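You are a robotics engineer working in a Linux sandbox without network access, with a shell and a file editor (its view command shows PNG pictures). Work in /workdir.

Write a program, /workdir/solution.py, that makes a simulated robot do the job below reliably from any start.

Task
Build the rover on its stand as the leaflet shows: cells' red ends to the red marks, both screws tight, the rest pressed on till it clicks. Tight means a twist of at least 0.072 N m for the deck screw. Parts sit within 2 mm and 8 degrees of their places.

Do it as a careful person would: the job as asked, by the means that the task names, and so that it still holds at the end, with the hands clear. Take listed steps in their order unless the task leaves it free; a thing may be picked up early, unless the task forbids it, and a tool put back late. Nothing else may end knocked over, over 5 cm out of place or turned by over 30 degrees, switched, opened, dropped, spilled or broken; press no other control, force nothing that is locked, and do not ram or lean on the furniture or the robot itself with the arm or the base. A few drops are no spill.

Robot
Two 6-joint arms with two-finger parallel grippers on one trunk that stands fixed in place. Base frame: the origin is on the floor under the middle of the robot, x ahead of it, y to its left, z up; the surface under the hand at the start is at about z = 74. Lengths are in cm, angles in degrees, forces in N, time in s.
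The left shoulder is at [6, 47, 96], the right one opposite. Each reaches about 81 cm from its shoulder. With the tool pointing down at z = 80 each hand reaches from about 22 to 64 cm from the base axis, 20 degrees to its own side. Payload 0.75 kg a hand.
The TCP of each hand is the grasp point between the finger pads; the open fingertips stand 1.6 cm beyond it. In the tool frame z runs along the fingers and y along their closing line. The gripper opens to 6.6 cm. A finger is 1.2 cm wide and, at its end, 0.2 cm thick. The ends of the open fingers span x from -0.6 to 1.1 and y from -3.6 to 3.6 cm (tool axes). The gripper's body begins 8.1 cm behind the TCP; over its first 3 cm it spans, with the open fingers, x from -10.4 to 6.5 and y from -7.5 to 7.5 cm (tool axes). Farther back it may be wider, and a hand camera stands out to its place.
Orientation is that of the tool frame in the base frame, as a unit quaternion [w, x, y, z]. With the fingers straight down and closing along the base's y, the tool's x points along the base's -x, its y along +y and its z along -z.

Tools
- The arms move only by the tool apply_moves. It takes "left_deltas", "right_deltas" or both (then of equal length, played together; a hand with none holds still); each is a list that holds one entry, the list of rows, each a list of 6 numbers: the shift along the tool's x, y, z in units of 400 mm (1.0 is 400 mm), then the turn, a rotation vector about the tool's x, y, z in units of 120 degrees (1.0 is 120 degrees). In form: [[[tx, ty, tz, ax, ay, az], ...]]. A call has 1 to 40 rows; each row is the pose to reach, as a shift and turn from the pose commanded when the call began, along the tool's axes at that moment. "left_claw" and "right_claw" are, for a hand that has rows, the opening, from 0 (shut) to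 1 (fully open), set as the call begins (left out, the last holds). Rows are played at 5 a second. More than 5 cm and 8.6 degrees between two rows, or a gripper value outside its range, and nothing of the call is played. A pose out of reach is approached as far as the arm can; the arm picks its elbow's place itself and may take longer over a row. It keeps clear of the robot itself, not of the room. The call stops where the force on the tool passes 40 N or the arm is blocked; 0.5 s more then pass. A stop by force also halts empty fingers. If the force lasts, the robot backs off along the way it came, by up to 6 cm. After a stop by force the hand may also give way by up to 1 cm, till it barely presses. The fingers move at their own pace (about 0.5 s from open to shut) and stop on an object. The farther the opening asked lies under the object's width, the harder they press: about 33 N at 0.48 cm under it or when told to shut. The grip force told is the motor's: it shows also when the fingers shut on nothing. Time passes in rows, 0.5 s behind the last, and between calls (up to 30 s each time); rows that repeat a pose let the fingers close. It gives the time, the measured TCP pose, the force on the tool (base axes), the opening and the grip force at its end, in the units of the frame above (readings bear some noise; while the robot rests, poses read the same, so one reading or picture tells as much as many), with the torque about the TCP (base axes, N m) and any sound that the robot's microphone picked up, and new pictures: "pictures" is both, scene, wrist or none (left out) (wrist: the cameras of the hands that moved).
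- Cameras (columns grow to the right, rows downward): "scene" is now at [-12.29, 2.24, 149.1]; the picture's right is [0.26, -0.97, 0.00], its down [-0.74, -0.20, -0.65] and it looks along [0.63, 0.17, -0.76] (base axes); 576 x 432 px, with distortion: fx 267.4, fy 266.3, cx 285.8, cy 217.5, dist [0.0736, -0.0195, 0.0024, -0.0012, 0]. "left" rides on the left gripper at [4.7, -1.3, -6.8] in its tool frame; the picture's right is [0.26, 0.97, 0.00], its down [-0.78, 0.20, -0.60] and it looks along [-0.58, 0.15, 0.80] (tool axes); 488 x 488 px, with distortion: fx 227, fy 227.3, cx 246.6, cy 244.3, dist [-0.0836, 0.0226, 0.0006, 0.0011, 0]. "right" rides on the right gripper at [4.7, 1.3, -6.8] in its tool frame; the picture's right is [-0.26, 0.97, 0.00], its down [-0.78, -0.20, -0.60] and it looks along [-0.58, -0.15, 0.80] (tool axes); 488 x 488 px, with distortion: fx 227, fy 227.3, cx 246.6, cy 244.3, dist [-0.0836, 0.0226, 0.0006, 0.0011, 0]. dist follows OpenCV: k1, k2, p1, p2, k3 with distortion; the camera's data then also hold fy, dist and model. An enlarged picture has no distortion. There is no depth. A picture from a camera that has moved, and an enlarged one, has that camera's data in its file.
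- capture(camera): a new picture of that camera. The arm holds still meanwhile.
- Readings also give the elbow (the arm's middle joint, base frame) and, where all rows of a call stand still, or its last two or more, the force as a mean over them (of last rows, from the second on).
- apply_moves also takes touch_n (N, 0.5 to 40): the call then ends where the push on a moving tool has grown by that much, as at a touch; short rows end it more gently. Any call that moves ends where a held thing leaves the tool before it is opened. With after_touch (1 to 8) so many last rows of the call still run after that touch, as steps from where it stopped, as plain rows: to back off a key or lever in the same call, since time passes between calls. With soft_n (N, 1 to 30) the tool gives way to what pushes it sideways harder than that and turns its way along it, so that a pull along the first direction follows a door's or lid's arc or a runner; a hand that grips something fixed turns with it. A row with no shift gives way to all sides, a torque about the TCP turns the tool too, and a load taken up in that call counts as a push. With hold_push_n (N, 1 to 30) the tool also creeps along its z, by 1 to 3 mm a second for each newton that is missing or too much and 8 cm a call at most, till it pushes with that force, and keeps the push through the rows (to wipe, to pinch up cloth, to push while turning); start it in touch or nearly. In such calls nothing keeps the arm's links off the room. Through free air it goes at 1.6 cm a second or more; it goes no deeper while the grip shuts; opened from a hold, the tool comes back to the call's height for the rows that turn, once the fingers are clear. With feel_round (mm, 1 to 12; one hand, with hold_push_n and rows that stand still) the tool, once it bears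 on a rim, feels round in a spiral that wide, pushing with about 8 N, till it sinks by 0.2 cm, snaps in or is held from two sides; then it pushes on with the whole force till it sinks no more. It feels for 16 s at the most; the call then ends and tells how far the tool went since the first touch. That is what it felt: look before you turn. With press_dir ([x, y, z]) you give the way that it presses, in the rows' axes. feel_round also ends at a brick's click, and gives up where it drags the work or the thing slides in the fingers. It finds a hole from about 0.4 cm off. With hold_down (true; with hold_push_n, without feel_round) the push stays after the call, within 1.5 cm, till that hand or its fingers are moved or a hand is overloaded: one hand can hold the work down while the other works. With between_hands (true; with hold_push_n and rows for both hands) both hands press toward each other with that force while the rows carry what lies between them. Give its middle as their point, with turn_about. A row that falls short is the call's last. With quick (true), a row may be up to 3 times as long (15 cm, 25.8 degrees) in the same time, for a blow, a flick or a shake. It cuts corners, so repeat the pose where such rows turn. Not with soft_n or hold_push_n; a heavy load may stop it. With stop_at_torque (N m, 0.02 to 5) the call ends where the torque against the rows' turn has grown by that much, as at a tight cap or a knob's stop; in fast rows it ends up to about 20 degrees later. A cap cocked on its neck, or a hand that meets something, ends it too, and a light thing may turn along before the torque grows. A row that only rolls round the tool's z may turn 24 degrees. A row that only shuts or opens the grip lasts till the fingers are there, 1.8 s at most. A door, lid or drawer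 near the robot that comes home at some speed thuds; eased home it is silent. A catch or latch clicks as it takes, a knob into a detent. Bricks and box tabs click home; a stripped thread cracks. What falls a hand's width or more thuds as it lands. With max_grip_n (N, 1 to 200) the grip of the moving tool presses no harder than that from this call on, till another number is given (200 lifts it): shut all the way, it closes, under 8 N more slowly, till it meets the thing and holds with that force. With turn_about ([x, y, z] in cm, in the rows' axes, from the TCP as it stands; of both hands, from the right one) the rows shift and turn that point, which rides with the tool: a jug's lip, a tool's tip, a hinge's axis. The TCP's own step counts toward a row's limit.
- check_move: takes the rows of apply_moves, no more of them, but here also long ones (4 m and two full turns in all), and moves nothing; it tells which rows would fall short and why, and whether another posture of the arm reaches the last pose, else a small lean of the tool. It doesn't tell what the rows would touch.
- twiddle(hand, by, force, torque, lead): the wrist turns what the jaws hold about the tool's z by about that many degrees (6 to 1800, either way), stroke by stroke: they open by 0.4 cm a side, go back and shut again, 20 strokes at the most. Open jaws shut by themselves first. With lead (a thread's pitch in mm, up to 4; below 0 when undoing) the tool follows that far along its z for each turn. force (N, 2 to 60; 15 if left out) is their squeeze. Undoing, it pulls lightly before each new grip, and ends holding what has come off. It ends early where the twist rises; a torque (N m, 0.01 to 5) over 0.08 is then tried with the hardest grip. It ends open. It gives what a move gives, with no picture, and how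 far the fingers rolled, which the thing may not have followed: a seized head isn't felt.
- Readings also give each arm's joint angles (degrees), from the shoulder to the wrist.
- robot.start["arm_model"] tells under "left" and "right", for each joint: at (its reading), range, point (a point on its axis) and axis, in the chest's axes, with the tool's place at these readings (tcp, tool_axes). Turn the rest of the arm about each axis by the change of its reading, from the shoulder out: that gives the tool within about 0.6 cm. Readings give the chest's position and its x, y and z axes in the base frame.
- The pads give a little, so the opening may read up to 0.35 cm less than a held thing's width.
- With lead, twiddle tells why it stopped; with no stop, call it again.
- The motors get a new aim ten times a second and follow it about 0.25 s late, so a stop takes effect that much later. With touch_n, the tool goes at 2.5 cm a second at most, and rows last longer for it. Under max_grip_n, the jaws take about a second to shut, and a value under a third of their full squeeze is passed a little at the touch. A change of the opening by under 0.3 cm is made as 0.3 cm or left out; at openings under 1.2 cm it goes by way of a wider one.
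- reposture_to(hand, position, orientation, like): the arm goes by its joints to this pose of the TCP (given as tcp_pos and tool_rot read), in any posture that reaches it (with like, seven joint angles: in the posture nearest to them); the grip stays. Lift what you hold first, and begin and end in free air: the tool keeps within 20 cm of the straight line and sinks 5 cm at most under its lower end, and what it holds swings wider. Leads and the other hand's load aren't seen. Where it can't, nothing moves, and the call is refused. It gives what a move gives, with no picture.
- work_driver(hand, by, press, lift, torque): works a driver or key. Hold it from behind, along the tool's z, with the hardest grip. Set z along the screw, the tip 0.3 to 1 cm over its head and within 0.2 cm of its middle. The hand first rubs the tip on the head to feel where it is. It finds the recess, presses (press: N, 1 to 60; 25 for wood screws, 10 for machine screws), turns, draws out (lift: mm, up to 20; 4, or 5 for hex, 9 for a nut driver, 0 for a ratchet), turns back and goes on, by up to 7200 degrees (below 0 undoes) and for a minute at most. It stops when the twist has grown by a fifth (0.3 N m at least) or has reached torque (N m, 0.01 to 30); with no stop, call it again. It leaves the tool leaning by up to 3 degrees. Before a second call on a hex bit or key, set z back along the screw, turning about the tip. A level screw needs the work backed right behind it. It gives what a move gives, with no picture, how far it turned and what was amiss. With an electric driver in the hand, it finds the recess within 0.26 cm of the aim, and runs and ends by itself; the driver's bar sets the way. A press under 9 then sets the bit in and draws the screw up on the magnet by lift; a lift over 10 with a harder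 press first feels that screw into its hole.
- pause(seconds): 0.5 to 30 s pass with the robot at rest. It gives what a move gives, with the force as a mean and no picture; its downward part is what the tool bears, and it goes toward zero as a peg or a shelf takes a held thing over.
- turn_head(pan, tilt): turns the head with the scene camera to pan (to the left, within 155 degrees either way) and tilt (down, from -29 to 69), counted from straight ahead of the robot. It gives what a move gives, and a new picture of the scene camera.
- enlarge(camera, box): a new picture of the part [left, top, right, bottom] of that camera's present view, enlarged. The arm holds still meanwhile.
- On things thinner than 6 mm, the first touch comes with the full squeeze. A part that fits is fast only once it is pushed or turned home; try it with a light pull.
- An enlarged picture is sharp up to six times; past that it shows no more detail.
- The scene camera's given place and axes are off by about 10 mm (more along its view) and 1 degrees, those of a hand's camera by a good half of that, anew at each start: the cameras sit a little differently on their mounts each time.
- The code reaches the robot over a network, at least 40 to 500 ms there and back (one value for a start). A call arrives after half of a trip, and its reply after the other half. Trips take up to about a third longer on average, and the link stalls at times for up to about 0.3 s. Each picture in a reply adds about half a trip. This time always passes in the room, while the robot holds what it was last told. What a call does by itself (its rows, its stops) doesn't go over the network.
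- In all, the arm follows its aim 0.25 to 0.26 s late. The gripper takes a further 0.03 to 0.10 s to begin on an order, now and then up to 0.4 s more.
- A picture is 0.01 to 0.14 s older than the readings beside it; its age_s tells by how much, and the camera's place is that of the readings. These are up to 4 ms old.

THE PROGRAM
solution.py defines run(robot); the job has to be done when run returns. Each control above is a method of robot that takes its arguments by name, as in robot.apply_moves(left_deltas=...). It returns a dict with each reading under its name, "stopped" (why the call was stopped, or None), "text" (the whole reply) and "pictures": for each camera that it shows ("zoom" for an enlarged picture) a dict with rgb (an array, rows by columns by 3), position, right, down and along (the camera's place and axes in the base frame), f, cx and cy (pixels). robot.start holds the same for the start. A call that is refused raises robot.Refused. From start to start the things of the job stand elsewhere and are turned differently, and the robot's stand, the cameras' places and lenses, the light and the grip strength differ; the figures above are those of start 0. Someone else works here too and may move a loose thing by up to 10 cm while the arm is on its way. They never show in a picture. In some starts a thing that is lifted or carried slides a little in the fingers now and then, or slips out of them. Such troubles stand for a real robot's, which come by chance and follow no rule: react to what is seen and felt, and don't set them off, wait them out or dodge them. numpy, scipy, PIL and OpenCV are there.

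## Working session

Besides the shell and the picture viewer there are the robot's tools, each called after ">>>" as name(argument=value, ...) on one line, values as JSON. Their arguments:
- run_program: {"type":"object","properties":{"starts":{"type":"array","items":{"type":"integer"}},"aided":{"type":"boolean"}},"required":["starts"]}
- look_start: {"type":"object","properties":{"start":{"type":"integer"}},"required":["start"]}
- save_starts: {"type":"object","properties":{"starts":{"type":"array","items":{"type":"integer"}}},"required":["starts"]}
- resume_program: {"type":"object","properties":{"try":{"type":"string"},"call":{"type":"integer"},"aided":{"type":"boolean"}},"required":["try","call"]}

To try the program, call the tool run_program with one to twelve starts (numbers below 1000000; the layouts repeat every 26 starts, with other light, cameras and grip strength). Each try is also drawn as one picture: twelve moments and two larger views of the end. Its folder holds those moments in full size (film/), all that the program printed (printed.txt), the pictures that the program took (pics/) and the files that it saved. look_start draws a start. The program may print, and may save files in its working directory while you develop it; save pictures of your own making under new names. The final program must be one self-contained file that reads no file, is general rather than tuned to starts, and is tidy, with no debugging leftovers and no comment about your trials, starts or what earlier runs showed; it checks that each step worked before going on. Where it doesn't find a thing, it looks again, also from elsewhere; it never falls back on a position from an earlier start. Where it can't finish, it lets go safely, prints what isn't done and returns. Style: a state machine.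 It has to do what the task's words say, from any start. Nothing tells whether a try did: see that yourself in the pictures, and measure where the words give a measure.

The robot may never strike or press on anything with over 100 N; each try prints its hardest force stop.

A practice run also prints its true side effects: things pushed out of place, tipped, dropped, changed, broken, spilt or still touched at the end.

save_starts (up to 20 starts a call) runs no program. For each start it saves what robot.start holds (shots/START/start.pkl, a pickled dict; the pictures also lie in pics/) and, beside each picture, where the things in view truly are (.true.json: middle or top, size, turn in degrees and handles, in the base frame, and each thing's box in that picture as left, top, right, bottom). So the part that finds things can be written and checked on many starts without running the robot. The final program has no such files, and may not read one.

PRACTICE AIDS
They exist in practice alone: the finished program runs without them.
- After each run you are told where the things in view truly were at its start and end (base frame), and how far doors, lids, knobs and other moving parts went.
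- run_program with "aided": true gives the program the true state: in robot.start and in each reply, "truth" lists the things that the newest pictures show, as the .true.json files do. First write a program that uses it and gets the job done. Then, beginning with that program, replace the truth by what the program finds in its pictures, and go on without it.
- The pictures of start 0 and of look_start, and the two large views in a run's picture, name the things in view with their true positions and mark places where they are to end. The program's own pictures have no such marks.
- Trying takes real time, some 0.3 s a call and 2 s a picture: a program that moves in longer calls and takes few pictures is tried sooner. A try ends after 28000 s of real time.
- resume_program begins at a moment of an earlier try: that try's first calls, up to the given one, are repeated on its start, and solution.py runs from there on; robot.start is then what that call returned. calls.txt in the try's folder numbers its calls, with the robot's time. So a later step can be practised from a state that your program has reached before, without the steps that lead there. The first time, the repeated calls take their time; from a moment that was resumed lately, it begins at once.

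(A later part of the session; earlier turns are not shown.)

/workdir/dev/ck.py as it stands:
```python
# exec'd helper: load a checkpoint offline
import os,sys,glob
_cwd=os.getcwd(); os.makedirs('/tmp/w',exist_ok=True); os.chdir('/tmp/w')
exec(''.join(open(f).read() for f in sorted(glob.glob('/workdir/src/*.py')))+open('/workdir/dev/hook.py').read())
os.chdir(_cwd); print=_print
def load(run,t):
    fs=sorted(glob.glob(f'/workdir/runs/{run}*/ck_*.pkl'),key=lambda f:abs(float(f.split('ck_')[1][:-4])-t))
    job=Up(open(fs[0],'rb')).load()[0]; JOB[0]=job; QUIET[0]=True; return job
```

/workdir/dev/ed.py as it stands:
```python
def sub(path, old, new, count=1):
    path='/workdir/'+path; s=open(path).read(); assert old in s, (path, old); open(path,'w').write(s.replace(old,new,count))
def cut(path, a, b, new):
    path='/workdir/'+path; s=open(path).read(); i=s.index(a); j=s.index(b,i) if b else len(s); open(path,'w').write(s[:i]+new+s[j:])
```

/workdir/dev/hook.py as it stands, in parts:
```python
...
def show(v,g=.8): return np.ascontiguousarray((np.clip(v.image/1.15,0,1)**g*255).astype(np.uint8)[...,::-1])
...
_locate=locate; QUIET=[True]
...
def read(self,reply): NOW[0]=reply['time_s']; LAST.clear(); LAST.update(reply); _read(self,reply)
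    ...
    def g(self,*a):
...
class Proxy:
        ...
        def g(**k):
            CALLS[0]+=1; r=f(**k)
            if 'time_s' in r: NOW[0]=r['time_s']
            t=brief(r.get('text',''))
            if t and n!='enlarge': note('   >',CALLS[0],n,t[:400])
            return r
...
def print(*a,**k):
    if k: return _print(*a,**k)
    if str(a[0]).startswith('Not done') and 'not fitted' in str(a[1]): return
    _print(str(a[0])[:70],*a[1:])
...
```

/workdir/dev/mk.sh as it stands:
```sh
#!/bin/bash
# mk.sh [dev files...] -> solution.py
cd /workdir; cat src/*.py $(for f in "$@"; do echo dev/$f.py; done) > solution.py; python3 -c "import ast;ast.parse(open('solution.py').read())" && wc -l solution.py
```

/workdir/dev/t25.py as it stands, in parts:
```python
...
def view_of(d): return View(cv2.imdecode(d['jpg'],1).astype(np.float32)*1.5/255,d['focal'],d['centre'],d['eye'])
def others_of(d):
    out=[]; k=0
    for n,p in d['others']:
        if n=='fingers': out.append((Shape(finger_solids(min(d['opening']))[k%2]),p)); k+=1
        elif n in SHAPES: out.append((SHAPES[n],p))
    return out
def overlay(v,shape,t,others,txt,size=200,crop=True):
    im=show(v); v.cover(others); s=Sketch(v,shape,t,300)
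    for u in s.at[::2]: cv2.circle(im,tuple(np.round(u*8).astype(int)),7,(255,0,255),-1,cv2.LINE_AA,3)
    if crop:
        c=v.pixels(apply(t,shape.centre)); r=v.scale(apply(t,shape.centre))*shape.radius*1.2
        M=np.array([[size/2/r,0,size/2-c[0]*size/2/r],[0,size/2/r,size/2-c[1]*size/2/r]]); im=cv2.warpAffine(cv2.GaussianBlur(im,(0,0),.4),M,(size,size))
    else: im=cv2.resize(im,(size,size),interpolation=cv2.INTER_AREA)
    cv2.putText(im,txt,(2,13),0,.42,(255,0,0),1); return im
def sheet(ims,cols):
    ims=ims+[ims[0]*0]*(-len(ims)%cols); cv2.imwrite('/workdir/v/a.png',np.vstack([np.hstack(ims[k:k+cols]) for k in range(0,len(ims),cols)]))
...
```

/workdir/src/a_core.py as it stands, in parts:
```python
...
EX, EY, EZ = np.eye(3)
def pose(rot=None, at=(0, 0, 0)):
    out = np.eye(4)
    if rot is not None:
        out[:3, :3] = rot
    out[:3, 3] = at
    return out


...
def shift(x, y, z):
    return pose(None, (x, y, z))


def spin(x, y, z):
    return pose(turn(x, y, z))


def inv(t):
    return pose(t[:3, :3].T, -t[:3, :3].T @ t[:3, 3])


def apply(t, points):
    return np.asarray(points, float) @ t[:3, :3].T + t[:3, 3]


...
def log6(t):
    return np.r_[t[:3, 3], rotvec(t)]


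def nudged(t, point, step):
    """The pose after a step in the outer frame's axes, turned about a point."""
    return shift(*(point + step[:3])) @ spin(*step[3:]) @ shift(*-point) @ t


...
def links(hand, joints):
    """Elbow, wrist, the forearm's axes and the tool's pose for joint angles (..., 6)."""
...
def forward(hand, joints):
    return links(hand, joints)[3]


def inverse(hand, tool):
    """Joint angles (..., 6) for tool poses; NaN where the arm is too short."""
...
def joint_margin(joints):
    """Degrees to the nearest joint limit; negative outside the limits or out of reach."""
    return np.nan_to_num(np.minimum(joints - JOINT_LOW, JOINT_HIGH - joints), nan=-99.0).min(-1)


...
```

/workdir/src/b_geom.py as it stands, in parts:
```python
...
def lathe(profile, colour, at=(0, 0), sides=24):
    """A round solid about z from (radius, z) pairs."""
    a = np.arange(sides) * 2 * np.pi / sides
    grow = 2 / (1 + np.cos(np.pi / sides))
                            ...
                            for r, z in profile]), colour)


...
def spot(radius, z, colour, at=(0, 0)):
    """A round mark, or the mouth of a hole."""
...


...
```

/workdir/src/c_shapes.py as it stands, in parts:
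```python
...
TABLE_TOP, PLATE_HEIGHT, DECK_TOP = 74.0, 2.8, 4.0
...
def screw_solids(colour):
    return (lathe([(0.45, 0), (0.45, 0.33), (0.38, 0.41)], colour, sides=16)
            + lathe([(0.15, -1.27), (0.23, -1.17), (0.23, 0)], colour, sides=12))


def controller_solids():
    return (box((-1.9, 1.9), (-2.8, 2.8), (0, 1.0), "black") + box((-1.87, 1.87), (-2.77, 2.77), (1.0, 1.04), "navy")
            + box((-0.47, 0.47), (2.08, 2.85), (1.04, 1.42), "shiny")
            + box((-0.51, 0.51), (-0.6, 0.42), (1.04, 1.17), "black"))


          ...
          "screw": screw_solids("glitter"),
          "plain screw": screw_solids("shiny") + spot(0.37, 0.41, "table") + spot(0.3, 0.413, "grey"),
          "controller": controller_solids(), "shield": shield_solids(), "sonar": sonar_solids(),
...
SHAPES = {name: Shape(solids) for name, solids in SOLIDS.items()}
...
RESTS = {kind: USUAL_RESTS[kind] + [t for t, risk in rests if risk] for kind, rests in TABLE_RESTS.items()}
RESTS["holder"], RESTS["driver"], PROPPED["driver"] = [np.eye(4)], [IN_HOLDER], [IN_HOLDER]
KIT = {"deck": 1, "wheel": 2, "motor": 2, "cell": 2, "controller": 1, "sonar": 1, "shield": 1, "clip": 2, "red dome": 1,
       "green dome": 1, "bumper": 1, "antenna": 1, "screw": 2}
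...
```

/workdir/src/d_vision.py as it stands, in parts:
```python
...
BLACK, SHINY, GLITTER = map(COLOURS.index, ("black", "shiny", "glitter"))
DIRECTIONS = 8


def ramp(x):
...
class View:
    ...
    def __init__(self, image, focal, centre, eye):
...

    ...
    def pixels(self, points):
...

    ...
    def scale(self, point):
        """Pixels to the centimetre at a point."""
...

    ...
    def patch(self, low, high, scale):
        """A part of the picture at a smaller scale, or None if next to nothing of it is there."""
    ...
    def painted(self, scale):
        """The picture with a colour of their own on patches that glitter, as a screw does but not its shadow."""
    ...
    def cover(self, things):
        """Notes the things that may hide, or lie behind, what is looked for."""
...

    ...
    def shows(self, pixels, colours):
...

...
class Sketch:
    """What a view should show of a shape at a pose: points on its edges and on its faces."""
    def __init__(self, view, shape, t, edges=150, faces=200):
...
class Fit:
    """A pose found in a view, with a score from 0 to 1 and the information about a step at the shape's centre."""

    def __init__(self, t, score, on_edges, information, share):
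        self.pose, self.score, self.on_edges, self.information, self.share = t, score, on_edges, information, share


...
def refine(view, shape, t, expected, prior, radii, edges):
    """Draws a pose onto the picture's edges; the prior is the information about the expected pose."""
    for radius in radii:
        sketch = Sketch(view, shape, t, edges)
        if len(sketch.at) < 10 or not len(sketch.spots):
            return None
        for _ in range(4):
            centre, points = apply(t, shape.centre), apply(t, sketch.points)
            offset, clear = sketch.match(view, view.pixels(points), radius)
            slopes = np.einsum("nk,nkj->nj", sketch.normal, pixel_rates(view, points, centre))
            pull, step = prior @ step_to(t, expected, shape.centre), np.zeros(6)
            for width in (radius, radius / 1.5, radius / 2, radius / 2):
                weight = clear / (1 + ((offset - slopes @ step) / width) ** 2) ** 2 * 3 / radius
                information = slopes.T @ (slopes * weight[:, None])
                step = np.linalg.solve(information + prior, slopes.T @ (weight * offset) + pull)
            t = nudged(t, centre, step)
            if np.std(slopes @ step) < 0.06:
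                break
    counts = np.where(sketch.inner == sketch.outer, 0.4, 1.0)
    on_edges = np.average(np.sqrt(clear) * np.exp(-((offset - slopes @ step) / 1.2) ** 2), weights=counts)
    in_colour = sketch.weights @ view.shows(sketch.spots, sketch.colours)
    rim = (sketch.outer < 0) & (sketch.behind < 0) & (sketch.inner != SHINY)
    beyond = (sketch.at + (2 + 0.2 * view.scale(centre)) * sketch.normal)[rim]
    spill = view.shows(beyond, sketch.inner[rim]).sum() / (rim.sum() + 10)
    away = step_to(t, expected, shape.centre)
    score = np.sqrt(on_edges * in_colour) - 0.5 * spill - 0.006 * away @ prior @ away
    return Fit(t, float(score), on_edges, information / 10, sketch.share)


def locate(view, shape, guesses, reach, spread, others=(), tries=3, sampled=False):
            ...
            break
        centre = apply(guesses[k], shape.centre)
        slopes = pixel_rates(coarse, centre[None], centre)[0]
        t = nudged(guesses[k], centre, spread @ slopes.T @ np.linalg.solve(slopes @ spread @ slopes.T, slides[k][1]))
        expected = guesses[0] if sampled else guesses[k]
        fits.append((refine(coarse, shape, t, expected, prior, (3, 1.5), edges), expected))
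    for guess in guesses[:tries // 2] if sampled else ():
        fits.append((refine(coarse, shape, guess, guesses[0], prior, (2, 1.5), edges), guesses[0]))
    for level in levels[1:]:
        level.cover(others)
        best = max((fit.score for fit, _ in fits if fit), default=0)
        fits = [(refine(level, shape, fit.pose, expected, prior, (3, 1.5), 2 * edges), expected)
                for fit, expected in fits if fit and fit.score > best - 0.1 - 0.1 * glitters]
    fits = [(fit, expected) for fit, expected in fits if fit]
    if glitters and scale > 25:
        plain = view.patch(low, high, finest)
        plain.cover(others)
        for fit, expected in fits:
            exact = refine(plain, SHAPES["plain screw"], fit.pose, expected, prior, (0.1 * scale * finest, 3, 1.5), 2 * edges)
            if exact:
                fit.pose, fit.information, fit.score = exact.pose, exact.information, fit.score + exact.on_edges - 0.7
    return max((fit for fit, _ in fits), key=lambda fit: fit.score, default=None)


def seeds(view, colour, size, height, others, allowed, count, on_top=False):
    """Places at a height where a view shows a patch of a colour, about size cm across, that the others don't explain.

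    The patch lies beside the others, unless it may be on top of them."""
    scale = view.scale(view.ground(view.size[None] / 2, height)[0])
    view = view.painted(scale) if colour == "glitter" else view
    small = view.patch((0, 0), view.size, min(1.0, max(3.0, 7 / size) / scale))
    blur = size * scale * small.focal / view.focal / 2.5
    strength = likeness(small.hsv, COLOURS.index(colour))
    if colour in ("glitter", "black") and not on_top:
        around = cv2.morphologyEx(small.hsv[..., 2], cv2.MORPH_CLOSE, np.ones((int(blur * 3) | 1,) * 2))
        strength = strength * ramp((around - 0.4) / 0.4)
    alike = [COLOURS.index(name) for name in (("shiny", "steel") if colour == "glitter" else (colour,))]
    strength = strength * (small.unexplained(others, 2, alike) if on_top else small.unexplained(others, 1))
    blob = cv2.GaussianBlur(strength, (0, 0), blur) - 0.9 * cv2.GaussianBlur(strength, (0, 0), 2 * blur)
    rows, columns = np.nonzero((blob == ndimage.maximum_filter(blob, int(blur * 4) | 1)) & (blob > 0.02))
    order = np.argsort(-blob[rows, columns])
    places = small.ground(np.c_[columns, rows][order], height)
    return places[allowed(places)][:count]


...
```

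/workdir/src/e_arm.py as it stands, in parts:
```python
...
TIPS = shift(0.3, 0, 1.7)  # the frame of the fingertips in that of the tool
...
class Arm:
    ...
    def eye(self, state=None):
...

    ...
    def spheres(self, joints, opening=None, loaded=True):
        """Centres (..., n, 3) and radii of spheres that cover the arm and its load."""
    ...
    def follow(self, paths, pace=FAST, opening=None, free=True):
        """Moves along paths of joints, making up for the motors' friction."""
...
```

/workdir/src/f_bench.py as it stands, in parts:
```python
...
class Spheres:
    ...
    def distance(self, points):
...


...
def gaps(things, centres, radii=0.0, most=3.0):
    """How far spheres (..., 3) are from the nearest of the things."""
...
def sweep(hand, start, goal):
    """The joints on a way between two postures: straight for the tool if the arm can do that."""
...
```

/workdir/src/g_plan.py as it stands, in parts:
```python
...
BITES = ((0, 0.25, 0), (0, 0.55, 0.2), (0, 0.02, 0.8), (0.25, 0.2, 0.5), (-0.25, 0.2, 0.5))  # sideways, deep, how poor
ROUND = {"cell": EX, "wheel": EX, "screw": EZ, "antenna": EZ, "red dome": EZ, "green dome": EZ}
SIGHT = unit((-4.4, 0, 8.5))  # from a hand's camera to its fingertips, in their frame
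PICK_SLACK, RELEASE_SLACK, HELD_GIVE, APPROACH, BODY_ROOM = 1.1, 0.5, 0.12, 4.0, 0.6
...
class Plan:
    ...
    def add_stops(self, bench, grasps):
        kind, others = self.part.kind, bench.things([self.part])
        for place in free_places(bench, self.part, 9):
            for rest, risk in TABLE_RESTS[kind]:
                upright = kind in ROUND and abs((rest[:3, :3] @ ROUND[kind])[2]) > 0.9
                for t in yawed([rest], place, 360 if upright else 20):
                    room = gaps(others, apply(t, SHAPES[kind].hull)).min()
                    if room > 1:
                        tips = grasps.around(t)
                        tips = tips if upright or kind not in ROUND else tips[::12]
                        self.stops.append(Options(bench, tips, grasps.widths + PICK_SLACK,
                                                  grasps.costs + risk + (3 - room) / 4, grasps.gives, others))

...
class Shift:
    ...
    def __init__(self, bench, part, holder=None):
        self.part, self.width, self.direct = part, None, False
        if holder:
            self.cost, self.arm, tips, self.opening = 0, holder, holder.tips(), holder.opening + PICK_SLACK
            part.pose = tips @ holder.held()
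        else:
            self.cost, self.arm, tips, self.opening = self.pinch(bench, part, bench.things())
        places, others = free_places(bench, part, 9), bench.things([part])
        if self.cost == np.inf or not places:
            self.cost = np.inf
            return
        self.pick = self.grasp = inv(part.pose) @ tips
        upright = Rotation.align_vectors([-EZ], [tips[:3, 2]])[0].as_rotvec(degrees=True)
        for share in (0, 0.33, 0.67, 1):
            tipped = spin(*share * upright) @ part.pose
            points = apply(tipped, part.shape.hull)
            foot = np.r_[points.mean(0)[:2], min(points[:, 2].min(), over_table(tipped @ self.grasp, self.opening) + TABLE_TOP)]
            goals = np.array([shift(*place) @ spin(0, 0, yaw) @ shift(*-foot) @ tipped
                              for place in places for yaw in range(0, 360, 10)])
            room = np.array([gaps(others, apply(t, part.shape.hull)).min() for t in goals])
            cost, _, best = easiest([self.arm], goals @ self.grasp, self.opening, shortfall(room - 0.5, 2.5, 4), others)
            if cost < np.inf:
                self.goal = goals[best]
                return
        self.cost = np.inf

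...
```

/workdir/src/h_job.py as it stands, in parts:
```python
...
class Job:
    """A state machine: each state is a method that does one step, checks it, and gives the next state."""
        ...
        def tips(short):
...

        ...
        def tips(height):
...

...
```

View /workdir/v/a.png

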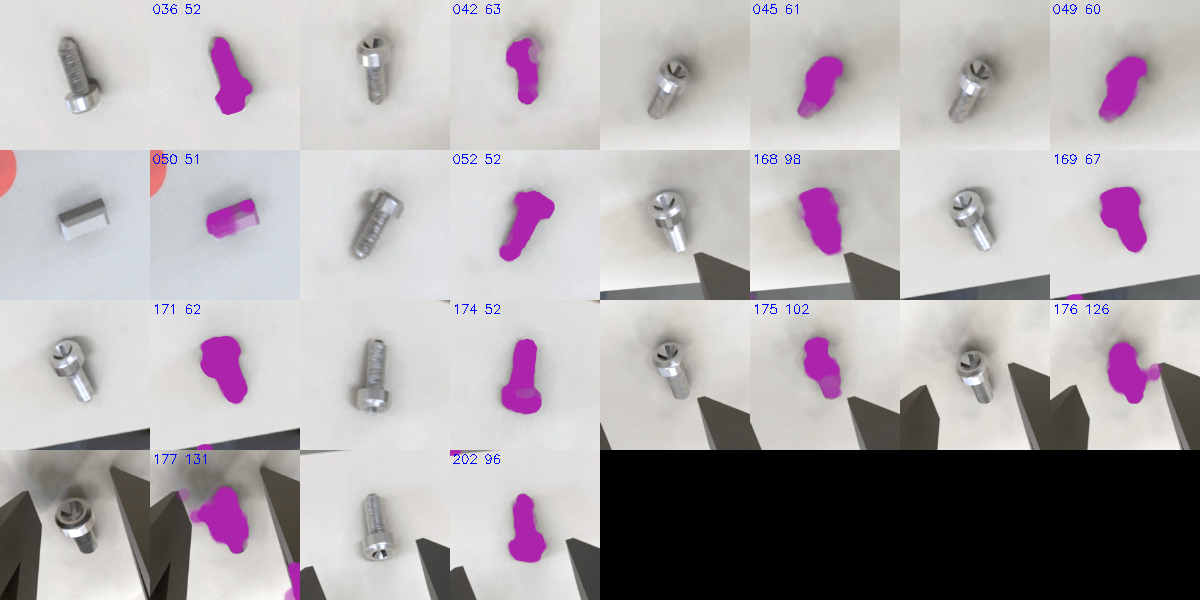

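```bash
cd /workdir && cat > /tmp/p.py <<'E'
exec(open('/workdir/dev/ed.py').read())
cut('src/d_vision.py','''    for level in levels[1:]:''','''def seeds(''','''    if glitters and scale > 25:
        return screw_fit(view.patch(low, high, finest), levels[1], others, [pair for pair in fits if pair[0]], prior)
    for level in levels[1:]:
        level.cover(others)
        best = max((fit.score for fit, _ in fits if fit), default=0)
        fits = [(refine(level, shape, fit.pose, expected, prior, (3, 1.5), 2 * edges), expected)
                for fit, expected in fits if fit and fit.score > best - 0.1 - 0.1 * glitters]
    return max((fit for fit, _ in fits if fit), key=lambda fit: fit.score, default=None)


def screw_fit(plain, painted, others, rough_fits, prior):
    """The best fit of a screw in a close view: on the edges of the plain picture, and within the patch that glitters."""
    plain.cover(others)
    fits = []
    for (rough, expected), (x, y, yaw) in itertools.product(rough_fits, ((0, 0, 0), (1, 0, 8), (0, 1, -8), (-1, 0, 8), (0, -1, -8))):
        centre = apply(rough.pose, SHAPES["screw"].centre)
        start = nudged(rough.pose, centre, np.r_[plain.eye[:3, :3] @ [0.1 * x, 0.1 * y, 0], 0, 0, yaw])
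        fit = refine(plain, SHAPES["plain screw"], start, expected, prior, (0.1 * plain.scale(centre), 3, 1.5), 200)
        if fit:
            fit.score *= painted.shows(Sketch(plain, SHAPES["screw"], fit.pose).spots, GLITTER).mean() ** 0.5
            fits.append(fit)
    return max(fits, key=lambda fit: fit.score, default=None)


''')
E
cp src/d_vision.py /tmp/d_old.py; python3 /tmp/p.py; cat > dev/t30.py <<'E'
__name__='x'
exec(open('/workdir/dev/t25.py').read())
sel=pickle.load(open('/workdir/dev/screws.pkl','rb')); out=[]; t0=time.time()
for f in sel:
    d=pickle.load(open(f,'rb')); v=view_of(d); o=others_of(d); S=SHAPES['screw']
    fit=_locate(v,S,list(d['guesses']),d['reach'],d['spread'],o,6)
    t=fit.pose if fit else d['pose']; sc=fit.score if fit else 0
    out.append((sc,overlay(v,SHAPES['plain screw'],t,o,f'{f[15:17]}.{f[23]}.{int(f[-8:-4])} {sc:.2f}',125)))
out.sort(key=lambda p:p[0]); print(time.time()-t0,np.round([s for s,_ in out],2)[::4]); a,b,c=map(int,sys.argv[1:4]); sheet([i for _,i in out][a:b:c],10)
E
python3 dev/t30.py 0 60 1
```

```text
72.09275221824646 [ 0.   -0.    0.    0.    0.13  0.17  0.24  0.26  0.28  0.3   0.33  0.35  0.4   0.43  0.44  0.46  0.5   0.51  0.52  0.54  0.56  0.58  0.59  0.59  0.62  0.63  0.65  0.68  0.69  0.7   0.72  0.75  0.79
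  0.83  0.88  0.89]
```

View /workdir/v/a.png

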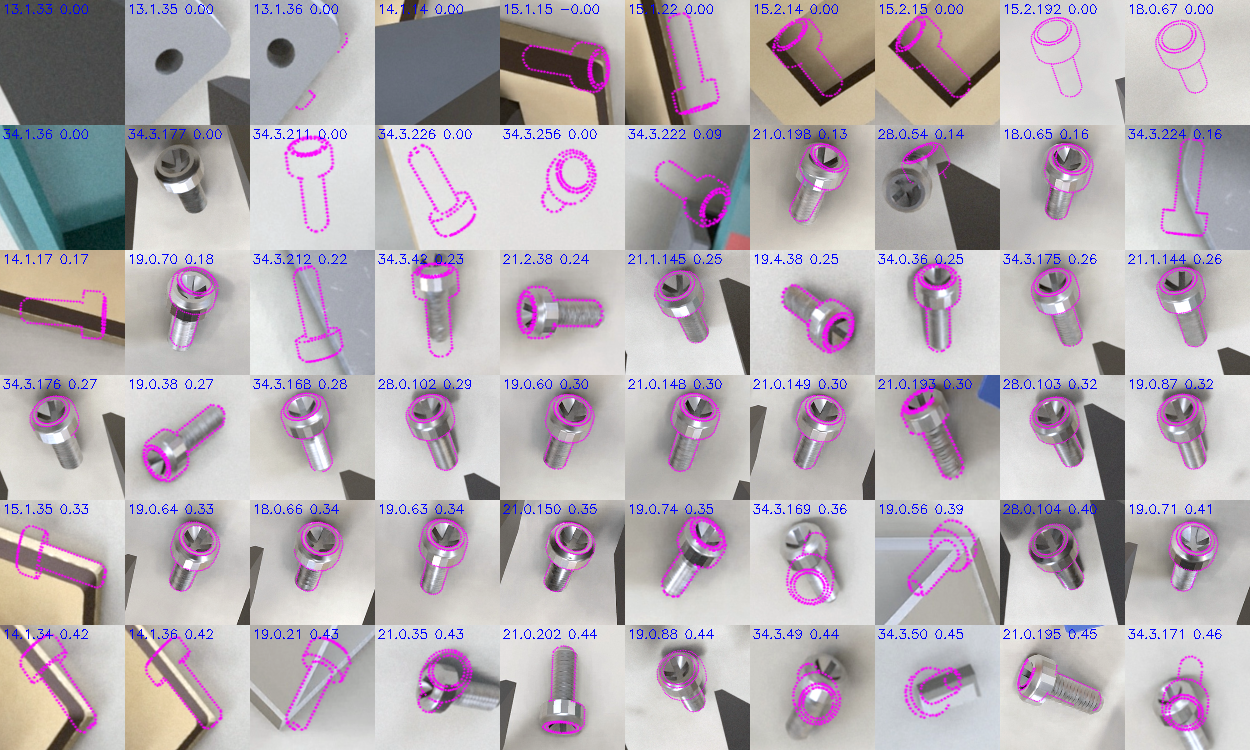

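```bash
cd /workdir && cat > dev/t31.py <<'E'
__name__='x'
exec(open('/workdir/dev/t25.py').read())
ims=[]
for r,n in (('021_start0',202),('021_start0',195),('034_start3',202),('021_start0',150)):
    d=pickle.load(open(glob.glob(f'/workdir/runs/{r}*/o/{n:04d}.pkl')[0],'rb')); v=view_of(d); S=SHAPES['plain screw']
    fit=_locate(v,SHAPES['screw'],list(d['guesses']),d['reach'],d['spread'],[],6); t=fit.pose
    c=v.pixels(apply(t,S.centre)); sc=v.scale(apply(t,S.centre)); k=165/sc
    im=cv2.warpAffine(show(v),np.array([[k,0,160-c[0]*k],[0,k,175-c[1]*k]]),(320,350),flags=cv2.INTER_CUBIC); im2=im.copy()
    v.cover([])
    for u in Sketch(v,S,t,400).at: cv2.circle(im2,tuple(np.round(((u-c)*k+[160,175])*8).astype(int)),5,(255,0,255),-1,cv2.LINE_AA,3)
    ims.append(np.vstack([im,im2]))
sheet(ims,4)
E
python3 dev/t31.py
```

```text
(no output)
```

View /workdir/v/a.png

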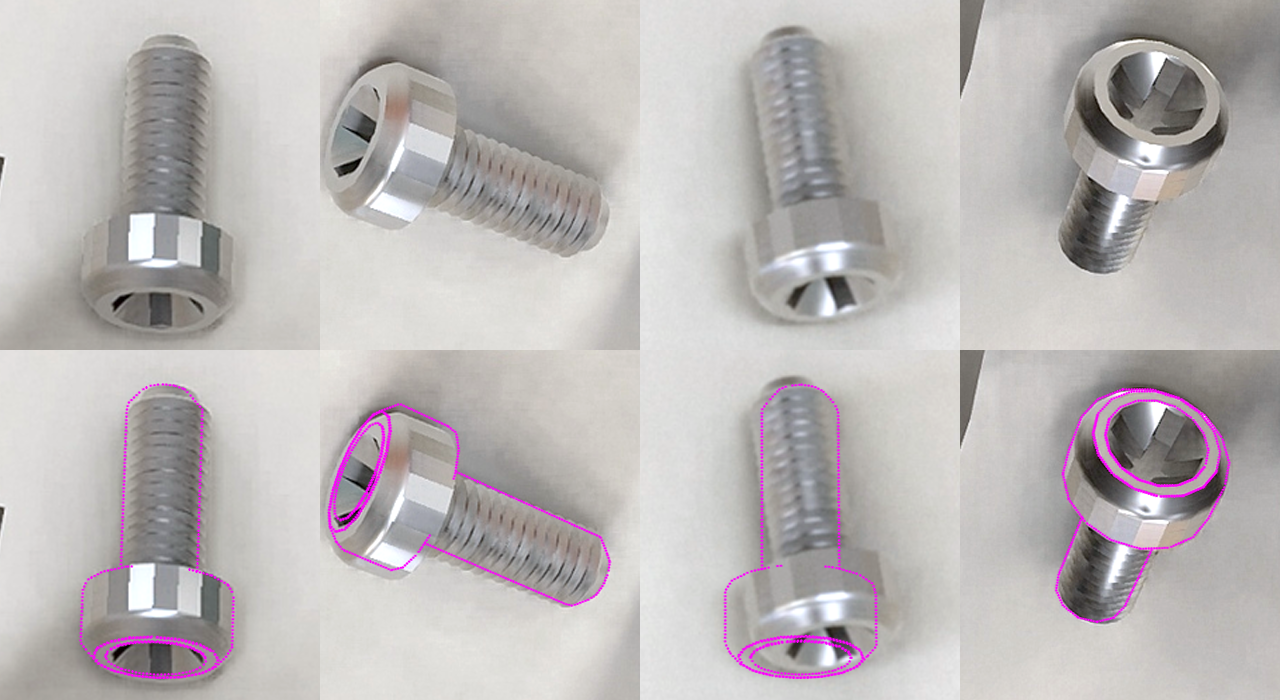

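```bash
cd /workdir && cat > /tmp/p.py <<'E'
exec(open('/workdir/dev/ed.py').read())
cut('src/c_shapes.py','''    return (lathe([(0.45, 0), (0.45, 0.33)''','''def controller_solids''','''    return (lathe([(0.45, 0), (0.45, 0.28), (0.42, 0.365), (0.36, 0.42)], colour, sides=16)
            + lathe([(0.16, -1.29), (0.245, -1.19), (0.245, 0)], colour, sides=12))


''')
sub('src/c_shapes.py','''screw_solids("shiny") + spot(0.37, 0.41, "table") + spot(0.3, 0.413, "grey")''','''screw_solids("shiny") + spot(0.29, 0.42, "steel")''')
sub('src/d_vision.py','''    def __init__(self, t, score, on_edges, information, share):
        self.pose, self.score, self.on_edges, self.information, self.share = t, score, on_edges, information, share''',
'''    def __init__(self, t, score, on_edges, surprise, information, share):
        self.pose, self.score, self.on_edges, self.surprise = t, score - surprise, on_edges, surprise
        self.information, self.share = information, share''')
sub('src/d_vision.py','''    score = np.sqrt(on_edges * in_colour) - 0.5 * spill - 0.006 * away @ prior @ away
    return Fit(t, float(score), on_edges, information / 10, sketch.share)''','''    return Fit(t, np.sqrt(on_edges * in_colour) - 0.5 * spill, on_edges, 0.006 * away @ prior @ away, information / 10, sketch.share)''')
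cut('src/d_vision.py','''    if glitters and scale > 25:''','''def seeds(''','''    for level in levels[1:]:
        level.cover(others)
        best = max((fit.score for fit, _ in fits if fit), default=0)
        fits = [(refine(level, shape, fit.pose, expected, prior, (3, 1.5), 2 * edges), expected)
                for fit, expected in fits if fit and fit.score > best - 0.1 - 0.2 * glitters]
    if glitters and scale > 25:
        plain = view.patch(low, high, finest)
        plain.cover(others)
        fits = [(screw_fit(plain, levels[1], fit.pose, expected, prior), expected) for fit, expected in fits if fit]
    return max((fit for fit, _ in fits if fit), key=lambda fit: fit.score, default=None)


def screw_fit(plain, painted, t, expected, prior):
    """Draws a screw's pose onto the edges of a close view; it should also fill the patch that glitters there."""
    scale = plain.scale(t[:3, 3])
    fit = refine(plain, SHAPES["plain screw"], t, expected, prior, (0.1 * scale, 0.07 * scale, 3, 2), 200)
    if fit:
        sketch = Sketch(plain, SHAPES["screw"], fit.pose)
        beyond = (sketch.at + 0.3 * scale * sketch.normal)[sketch.outer < 0]
        spill = painted.shows(beyond, GLITTER).sum() / (len(beyond) + 10)
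        fit.score = np.sqrt(fit.on_edges) * (sketch.weights @ painted.shows(sketch.spots, GLITTER) - 1.5 * spill) - fit.surprise
    return fit


''')
E
python3 /tmp/p.py; grep -n "def lathe" -A6 src/b_geom.py; python3 dev/t30.py 0 70 1
```

```text
27:def lathe(profile, colour, at=(0, 0), sides=24):
28-    """A round solid about z from (radius, z) pairs."""
29-    a = np.arange(sides) * 2 * np.pi / sides
30-    grow = 2 / (1 + np.cos(np.pi / sides))
31-    return solid(np.vstack([np.c_[at[0] + grow * r * np.cos(a), at[1] + grow * r * np.sin(a), np.full(sides, z)]
32-                            for r, z in profile]), colour)
33-
28.945045709609985 [-0.01  0.    0.    0.    0.    0.18  0.32  0.41  0.44  0.48  0.49  0.53  0.55  0.57  0.6   0.6   0.62  0.64  0.64  0.66  0.68  0.69  0.71  0.72  0.73  0.74  0.74  0.77  0.77  0.78  0.79  0.81  0.82
  0.84  0.85  0.88]
```

View /workdir/v/a.png

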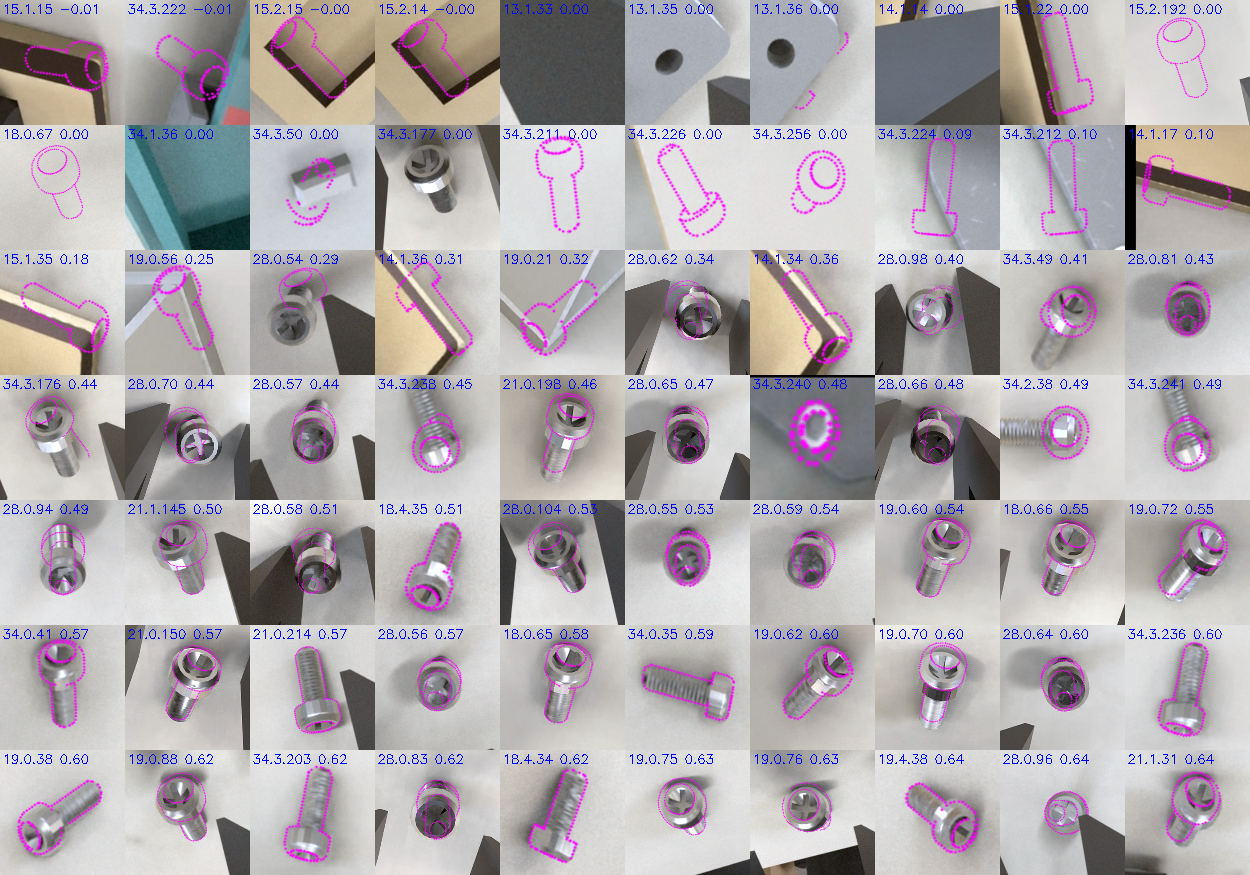

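```bash
cd /workdir && grep -n "yawed" src/*.py | cut -c1-170; sed -n '/^def yawed/,/^def lumps/p' src/d_vision.py
```

```text
src/d_vision.py:359:def yawed(rests, place, step=15):
src/d_vision.py:374:        fit = locate(view, shape, yawed(rests, place, 10 if shape.radius > 4 else 15), 0.3 + 0.7 * shape.radius,
src/f_bench.py:149:        holder = self.best_of(view, "driver in holder", [yawed([np.eye(4)], place, 8) for place in places],
src/f_bench.py:181:        flat = np.array(yawed(RESTS[kind], (0, 0), 5))[:, :3, :3]
src/f_bench.py:354:            guesses += yawed(RESTS[kind], part.centre, 10 if shape.radius > 4 else 15)
src/g_plan.py:274:                for t in yawed([rest], place, 360 if upright else 20):
def yawed(rests, place, step=15):
    """Resting poses at a place on the table, turned all round."""
    return [shift(place[0], place[1], TABLE_TOP) @ spin(0, 0, yaw) @ rest for rest in rests for yaw in range(0, 360, step)]


def patch_size(shape):
    return np.sqrt(np.prod(np.sort(shape.high - shape.low)[1:])) * 0.75


def search(view, kind, rests, others, allowed, count):
    """Yields fits of a part that lies on the table where the view shows its colour."""
    shape = SHAPES[kind]
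    height = TABLE_TOP + apply(rests[0], shape.centre)[2]
    slope = 6 if kind == "deck" else 2
    for place in seeds(view, LOOKS[kind][0], patch_size(shape), height, others, allowed, count):
        fit = locate(view, shape, yawed(rests, place, 10 if shape.radius > 4 else 15), 0.3 + 0.7 * shape.radius,
                     (3, 3, 0.3, slope, slope, 10), others)
        if fit and fit.share > 0.3:
            yield fit


def lumps(view, others, allowed):
```

```bash
cd /workdir && cat > /tmp/p.py <<'E'
exec(open('/workdir/dev/ed.py').read())
cut('src/d_vision.py','def yawed(','def patch_size','''def upright(kind, t):
    """Whether a part is round about the vertical."""
    return kind in ROUND and abs(t[2, :3] @ ROUND[kind]) > 0.9


def yawed(kind, rests, place, step):
    """Resting poses at a place on the table, turned all round."""
    return [shift(place[0], place[1], TABLE_TOP) @ spin(0, 0, yaw) @ rest for rest in rests
            for yaw in range(0, 1 if upright(kind, rest) else 360, step)]


''')
sub('src/d_vision.py','yawed(rests, place, 10','yawed(kind, rests, place, 10')
sub('src/f_bench.py','yawed([np.eye(4)], place, 8)','yawed("holder", [np.eye(4)], place, 8)')
sub('src/f_bench.py','yawed(RESTS[kind], (0, 0), 5)','yawed(kind, RESTS[kind], (0, 0), 5)')
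sub('src/f_bench.py','yawed(RESTS[kind], part.centre,','yawed(kind, RESTS[kind], part.centre,')
sub('src/g_plan.py','''                upright = kind in ROUND and abs((rest[:3, :3] @ ROUND[kind])[2]) > 0.9
                for t in yawed([rest], place, 360 if upright else 20):''','''                for t in yawed(kind, [rest], place, 20):''')
sub('src/g_plan.py','tips if upright or kind not in ROUND','tips if upright(kind, t) or kind not in ROUND')
sub('src/g_plan.py','''        upright = Rotation.align_vectors([-EZ], [tips[:3, 2]])[0].as_rotvec(degrees=True)''','''        to_plumb = Rotation.align_vectors([-EZ], [tips[:3, 2]])[0].as_rotvec(degrees=True)''')
sub('src/g_plan.py','spin(*share * upright)','spin(*share * to_plumb)')
sub('src/g_plan.py','''ROUND = {"cell": EX, "wheel": EX, "screw": EZ, "antenna": EZ, "red dome": EZ, "green dome": EZ}\n''','')
sub('src/c_shapes.py','''KIT = {"deck"''','''ROUND = {"cell": EX, "wheel": EX, "screw": EZ, "antenna": EZ, "red dome": EZ, "green dome": EZ}  # about these axes
KIT = {"deck"''')
sub('src/c_shapes.py','''spot(0.29, 0.42, "steel")''','''spot(0.36, 0.42, "table") + spot(0.29, 0.423, "steel")''')
cut('src/d_vision.py','''        fits = [(screw_fit(plain''','''def seeds(''','''        fits = [(screw_fit(plain, levels[1], nudged(fit.pose, fit.pose[:3, 3], step), expected, prior), expected)
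                for fit, expected in fits if fit for step in SCREW_STEPS]
    return max((fit for fit, _ in fits if fit), key=lambda fit: fit.score, default=None)


def screw_fit(plain, painted, t, expected, prior):
    """Draws a screw's pose onto the edges of a close view; it should also match the patch that glitters there."""
    scale = plain.scale(t[:3, 3])
    fit = refine(plain, SHAPES["plain screw"], t, expected, prior, (0.1 * scale, 3, 2), 200)
    if fit:
        sketch = Sketch(plain, SHAPES["screw"], fit.pose)
        beyond = (sketch.at + 0.3 * scale * sketch.normal)[sketch.outer < 0]
        spill = painted.shows(beyond, GLITTER).sum() / (len(beyond) + 10)
        fit.score = np.sqrt(fit.on_edges * sketch.weights @ painted.shows(sketch.spots, GLITTER)) - spill - fit.surprise
    return fit


''')
sub('src/d_vision.py','DIRECTIONS = 8\n','DIRECTIONS = 8\nSCREW_STEPS = np.array([(0, 0, 0, 0, 0, 0), (0.1, 0, 0, 0, 0, 8), (0, 0.1, 0, 0, 0, -8), (-0.1, 0, 0, 0, 0, 8), (0, -0.1, 0, 0, 0, -8)])\n')
sub('dev/t30.py',"fit=_locate(v,S,list(d['guesses'])","g=list(d['guesses']); g=g if len(g)==1 else [g[0]]+yawed('screw',RESTS['screw'],apply(g[0],S.centre),15)\n    fit=_locate(v,S,g")
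E
python3 /tmp/p.py; python3 dev/t30.py 16 76 1
```

```text
43.24017643928528 [-0.01  0.    0.    0.    0.18  0.3   0.4   0.43  0.5   0.53  0.63  0.64  0.66  0.67  0.69  0.7   0.71  0.72  0.74  0.75  0.76  0.76  0.77  0.78  0.79  0.79  0.8   0.81  0.81  0.82  0.83  0.83  0.84
  0.85  0.86  0.88]
```

View /workdir/v/a.png

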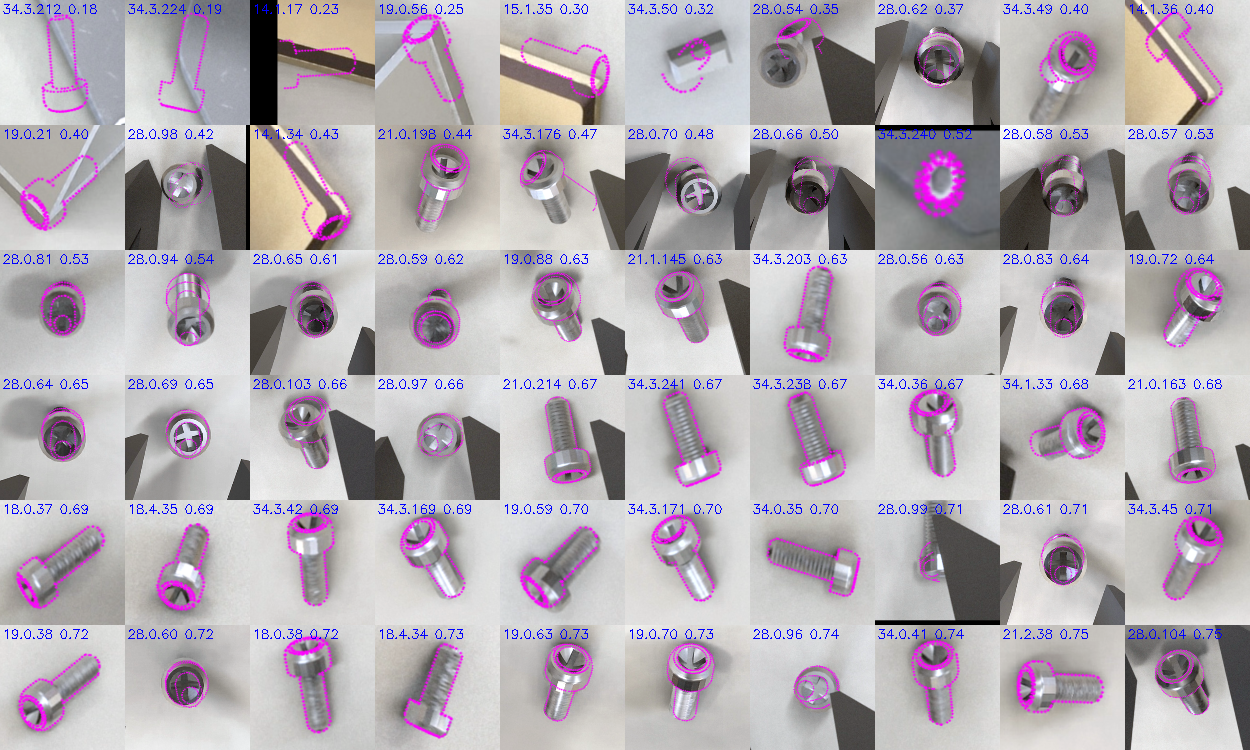

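```bash
cd /workdir && tail -12 runs/034_start3/torque.txt | cut -d' ' -f1-13 | head -5; grep -h "would meet" runs/*/notes.txt | cut -c1-200 | sed -E 's/> [0-9]+//' | sort | uniq -c | sort -rn | head -5;  grep -l "would meet" runs/*/notes.txt; cat > /tmp/a.py <<'E'
__name__='x'
exec(open('/workdir/dev/ck.py').read())
job=load('034_start3',2294); b=job.bench; a=b.arms[1]
print(a.joints,links('right',a.joints)[:2],a.tips()[:3,3],a.tips()[:3,:3])
c,r=a.spheres(a.joints); 
for t in b.fixtures[:3]: g=gaps([t],c,r,20); print(t.kind,g.min(),g.argmin(),c[g.argmin()],len(g))
print(b.arms[0].joints)
E
python3 /tmp/a.py
```

```text
0 -6.652 -17.175 95.986 -0.069 100.873 -6.638 -6.39 -17.33 96.646 0.012 100.663 -6.192
1 70.731 36.965 98.742 -70.035 26.425 -92.91 67.002 36.807 95.188 -44.497 31.793 -72.986
1 70.839 36.849 98.826 -70.062 26.386 -93.018 67.206 36.813 95.285 -45.687 31.49 -72.886
1 70.839 36.941 98.826 -70.062 26.386 -93.018 67.272 36.749 95.319 -46.8 31.304 -72.5
1 70.839 36.967 98.826 -70.062 26.386 -93.018 67.317 36.718 95.528 -48.68 31.089 -72.199
      3     apply_moves right hand out of reach, approached as far as the arm can: row 3 (row 3: the arm would meet the robot's body; short by 0.6 cm and 7.0 degrees)
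      3     apply_moves right hand out of reach, approached as far as the arm can: row 3 (row 3: the arm would meet the robot's body; short by 0.5 cm and 7.0 degrees)
      1     apply_moves right hand out of reach, approached as far as the arm can: row 3 (row 3: the arm would meet the robot's body; short by 0.5 cm and 8.0 degrees)
      1     apply_moves right hand out of reach, approached as far as the arm can: row 3 (row 3: the arm would meet the robot's body; short by 0.4 cm and 8.0 degrees)
      1     apply_moves right hand out of reach, approached as far as the arm can: row 3 (row 3: the arm would meet the robot's body; short by 0.4 cm and 7.0 degrees)
runs/034_start3/notes.txt
[ 66.95  36.87  95.28 -44.28  31.68 -73.08] (array([ 14.91, -26.05, 116.43]), array([23.62, -5.59, 96.3 ])) [35.95 -2.31 77.93] [[ 0.88 -0.02  0.48]
 [-0.14 -0.97  0.22]
 [ 0.46 -0.26 -0.85]]
platform 2 8 [22.34 -4.05 85.35] 126
turret 20 0 [30.54  0.79 89.2 ] 126
turret 5 125 [ 10.46 -36.53 106.21] 126
[ -6.39 -17.33  96.65   0.01 100.66  -6.19]
```

```bash
cd /workdir && cat > dev/e19.py <<'E'
def run(robot):
    job=Job(robot); b=job.bench; a=b.arms[1]; rnd=np.random.default_rng(1); out=[]
    a.follow([sweep('right',a.joints,inverse('right',shift(30,-20,92)@spin(0,180,0)))])
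    while len(out)<700:
        t=shift(*rnd.uniform((20,-50,75),(42,10,82)))@spin(0,0,rnd.uniform(0,360))@spin(0,180-rnd.uniform(0,70),0)@spin(0,0,rnd.uniform(0,360))
        q=inverse('right',t@inv(TIPS))
        if joint_margin(q)<5 or abs(q[3])>120 or abs(q[5])>150: continue
        c,r=a.spheres(q); g=gaps(b.fixtures[:1],c,r,20).min()
        if not -3<g<7: continue
        row=(log6(inv(a.aim)@t@inv(TIPS))/np.repeat([40,120],3)).tolist()
        try: txt=robot.check_move(right_deltas=[[row]])['text']
        except robot.Refused as e: txt='refused '+str(e)
        out.append((q,g,txt))
    pickle.dump(out,open('chk.pkl','wb'))
E
dev/mk.sh hook e19
```

```text
2721 solution.py
```

>>> run_program(starts=[3])

```text
start 3: the program ran to its end; ended at 354 s after 701 calls; force stops 0; side effects: none; picture: runs/036_start3/film.png
truly, at the start (base frame, cm): gear motor middle [35.0, -3.4, 75.1], turned 161.0 degrees; gear motor middle [35.8, -15.5, 75.1], turned -177.0 degrees; battery cell middle [35.3, 15.3, 74.9], turned -166.0 degrees; battery cell middle [63.8, 29.5, 74.9], turned 37.0 degrees; rover deck middle [48.9, -27.1, 75.7], turned -90.0 degrees; motor clip middle [54.9, 25.3, 74.6], turned -140.0 degrees; motor clip middle [44.9, -18.6, 74.6], turned 54.0 degrees; front bumper middle [54.4, 16.6, 74.8], turned 31.0 degrees; deck screw middle [35.3, -32.8, 74.4], turned -46.0 degrees; deck screw middle [31.1, -21.3, 74.3], turned -120.0 degrees; rover controller middle [36.6, 28.5, 74.8], turned 150.0 degrees; motor shield middle [48.0, 31.0, 74.9], turned -137.0 degrees; sonar sensor middle [64.9, 16.5, 74.7], turned 67.0 degrees; lamp dome middle [51.6, -14.9, 74.6], turned -34.0 degrees; lamp dome middle [47.8, -37.7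, 74.6], turned 23.0 degrees; rover antenna middle [61.5, 1.4, 74.8], turned -41.0 degrees
truly, at the end (base frame, cm): gear motor middle [35.0, -3.4, 75.1], turned 161.0 degrees; gear motor middle [35.8, -15.5, 75.1], turned -177.0 degrees; battery cell middle [35.3, 15.3, 74.9], turned -166.0 degrees; battery cell middle [63.8, 29.5, 74.9], turned 37.0 degrees; rover deck middle [48.9, -27.1, 75.7], turned -90.0 degrees; motor clip middle [54.9, 25.3, 74.6], turned -140.0 degrees; motor clip middle [44.9, -18.6, 74.6], turned 54.0 degrees; front bumper middle [54.4, 16.6, 74.8], turned 31.0 degrees; deck screw middle [35.3, -32.8, 74.4], turned -46.0 degrees; deck screw middle [31.1, -21.3, 74.3], turned -120.0 degrees; rover controller middle [36.6, 28.5, 74.8], turned 150.0 degrees; motor shield middle [48.0, 31.0, 74.9], turned -137.0 degrees; sonar sensor middle [64.9, 16.5, 74.7], turned 67.0 degrees; lamp dome middle [51.6, -14.9, 74.6], turned -34.0 degrees; rover antenna middle [61.5, 1.4, 74.8], turned -41.0 degrees; rover wheel middle [50.7, 4.0, 77.0], turned -174.0 degrees
```

```bash
cd /workdir && cat > /tmp/a.py <<'E'
__name__='x'
exec(open('/workdir/dev/ck.py').read())
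import collections
L=pickle.load(open(glob.glob('/workdir/runs/036*/chk.pkl')[0],'rb'))
print(collections.Counter(re.sub(r'[-\d.]+','N',t)[:150] for _,_,t in L).most_common(5))
q=np.array([l[0] for l in L]); g=np.array([l[1] for l in L]); bad=np.array(["robot's body" in l[2] for l in L]); ok=np.array(['short' not in l[2] for l in L])
for lo in range(-3,7): m=(g>=lo)&(g<lo+1); print(lo,m.sum(),bad[m].sum(),ok[m].sum())
T=forward('right',q)@TIPS; wrist=links('right',q)[1]
P=SHAPES['platform']
# which point in the hand's frame explains the refusals best
from scipy.optimize import minimize
res=[]
for x,y,z in itertools.product(range(-14,12,2),range(-10,11,2),range(-24,-2,2)):
    d=P.distance(apply(T[0],(x,y,z))[None]) if 0 else P.distance(T[:,:3,:3]@[x,y,z]+T[:,:3,3]); thr=d[ok].min(); res.append(((d[bad]<thr).sum(),x,y,z,thr,d<thr))
left=bad.copy()
for _ in range(6):
    r=max(res,key=lambda r:(r[5]&left).sum()); print(r[1:5],(r[5]&left).sum(),left.sum()); left&=~r[5]
E
python3 /tmp/a.py
```

```text
[('every row is in reach', 497), ("right hand would fall short: row N (row N: the arm would meet the robot's body; short by N cm and N degrees; no clear posture reaches the last pose fr", 102), ('right hand would fall short: row N (row N: joint N at its end (N is at the shoulder); short by N cm and N degrees; another posture of the arm reaches ', 65), ('right hand would fall short: row N (row N: joint N at its end (N is at the shoulder); short by N cm and N degrees; no clear posture reaches the last p', 24), ('right hand would fall short: row N (row N: the arm would meet the other arm; short by N cm and N degrees; no clear posture reaches the last pose from ', 4)]
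-3 0 0 0
-2 40 25 5
-1 43 25 11
0 150 51 77
1 56 2 43
2 72 0 60
3 88 0 75
4 91 0 82
5 74 0 64
6 86 0 80
(0, 6, -6, np.float64(3.0975077007822347)) 29 103
(0, -4, -10, np.float64(5.878128839902986)) 26 74
(-14, 0, -16, np.float64(1.0545347388169688)) 9 48
(0, 6, -12, np.float64(4.48888041985272)) 8 39
(-8, -4, -4, np.float64(-0.34943678975105286)) 5 31
(-6, 6, -8, np.float64(1.249117743971924)) 4 26
```

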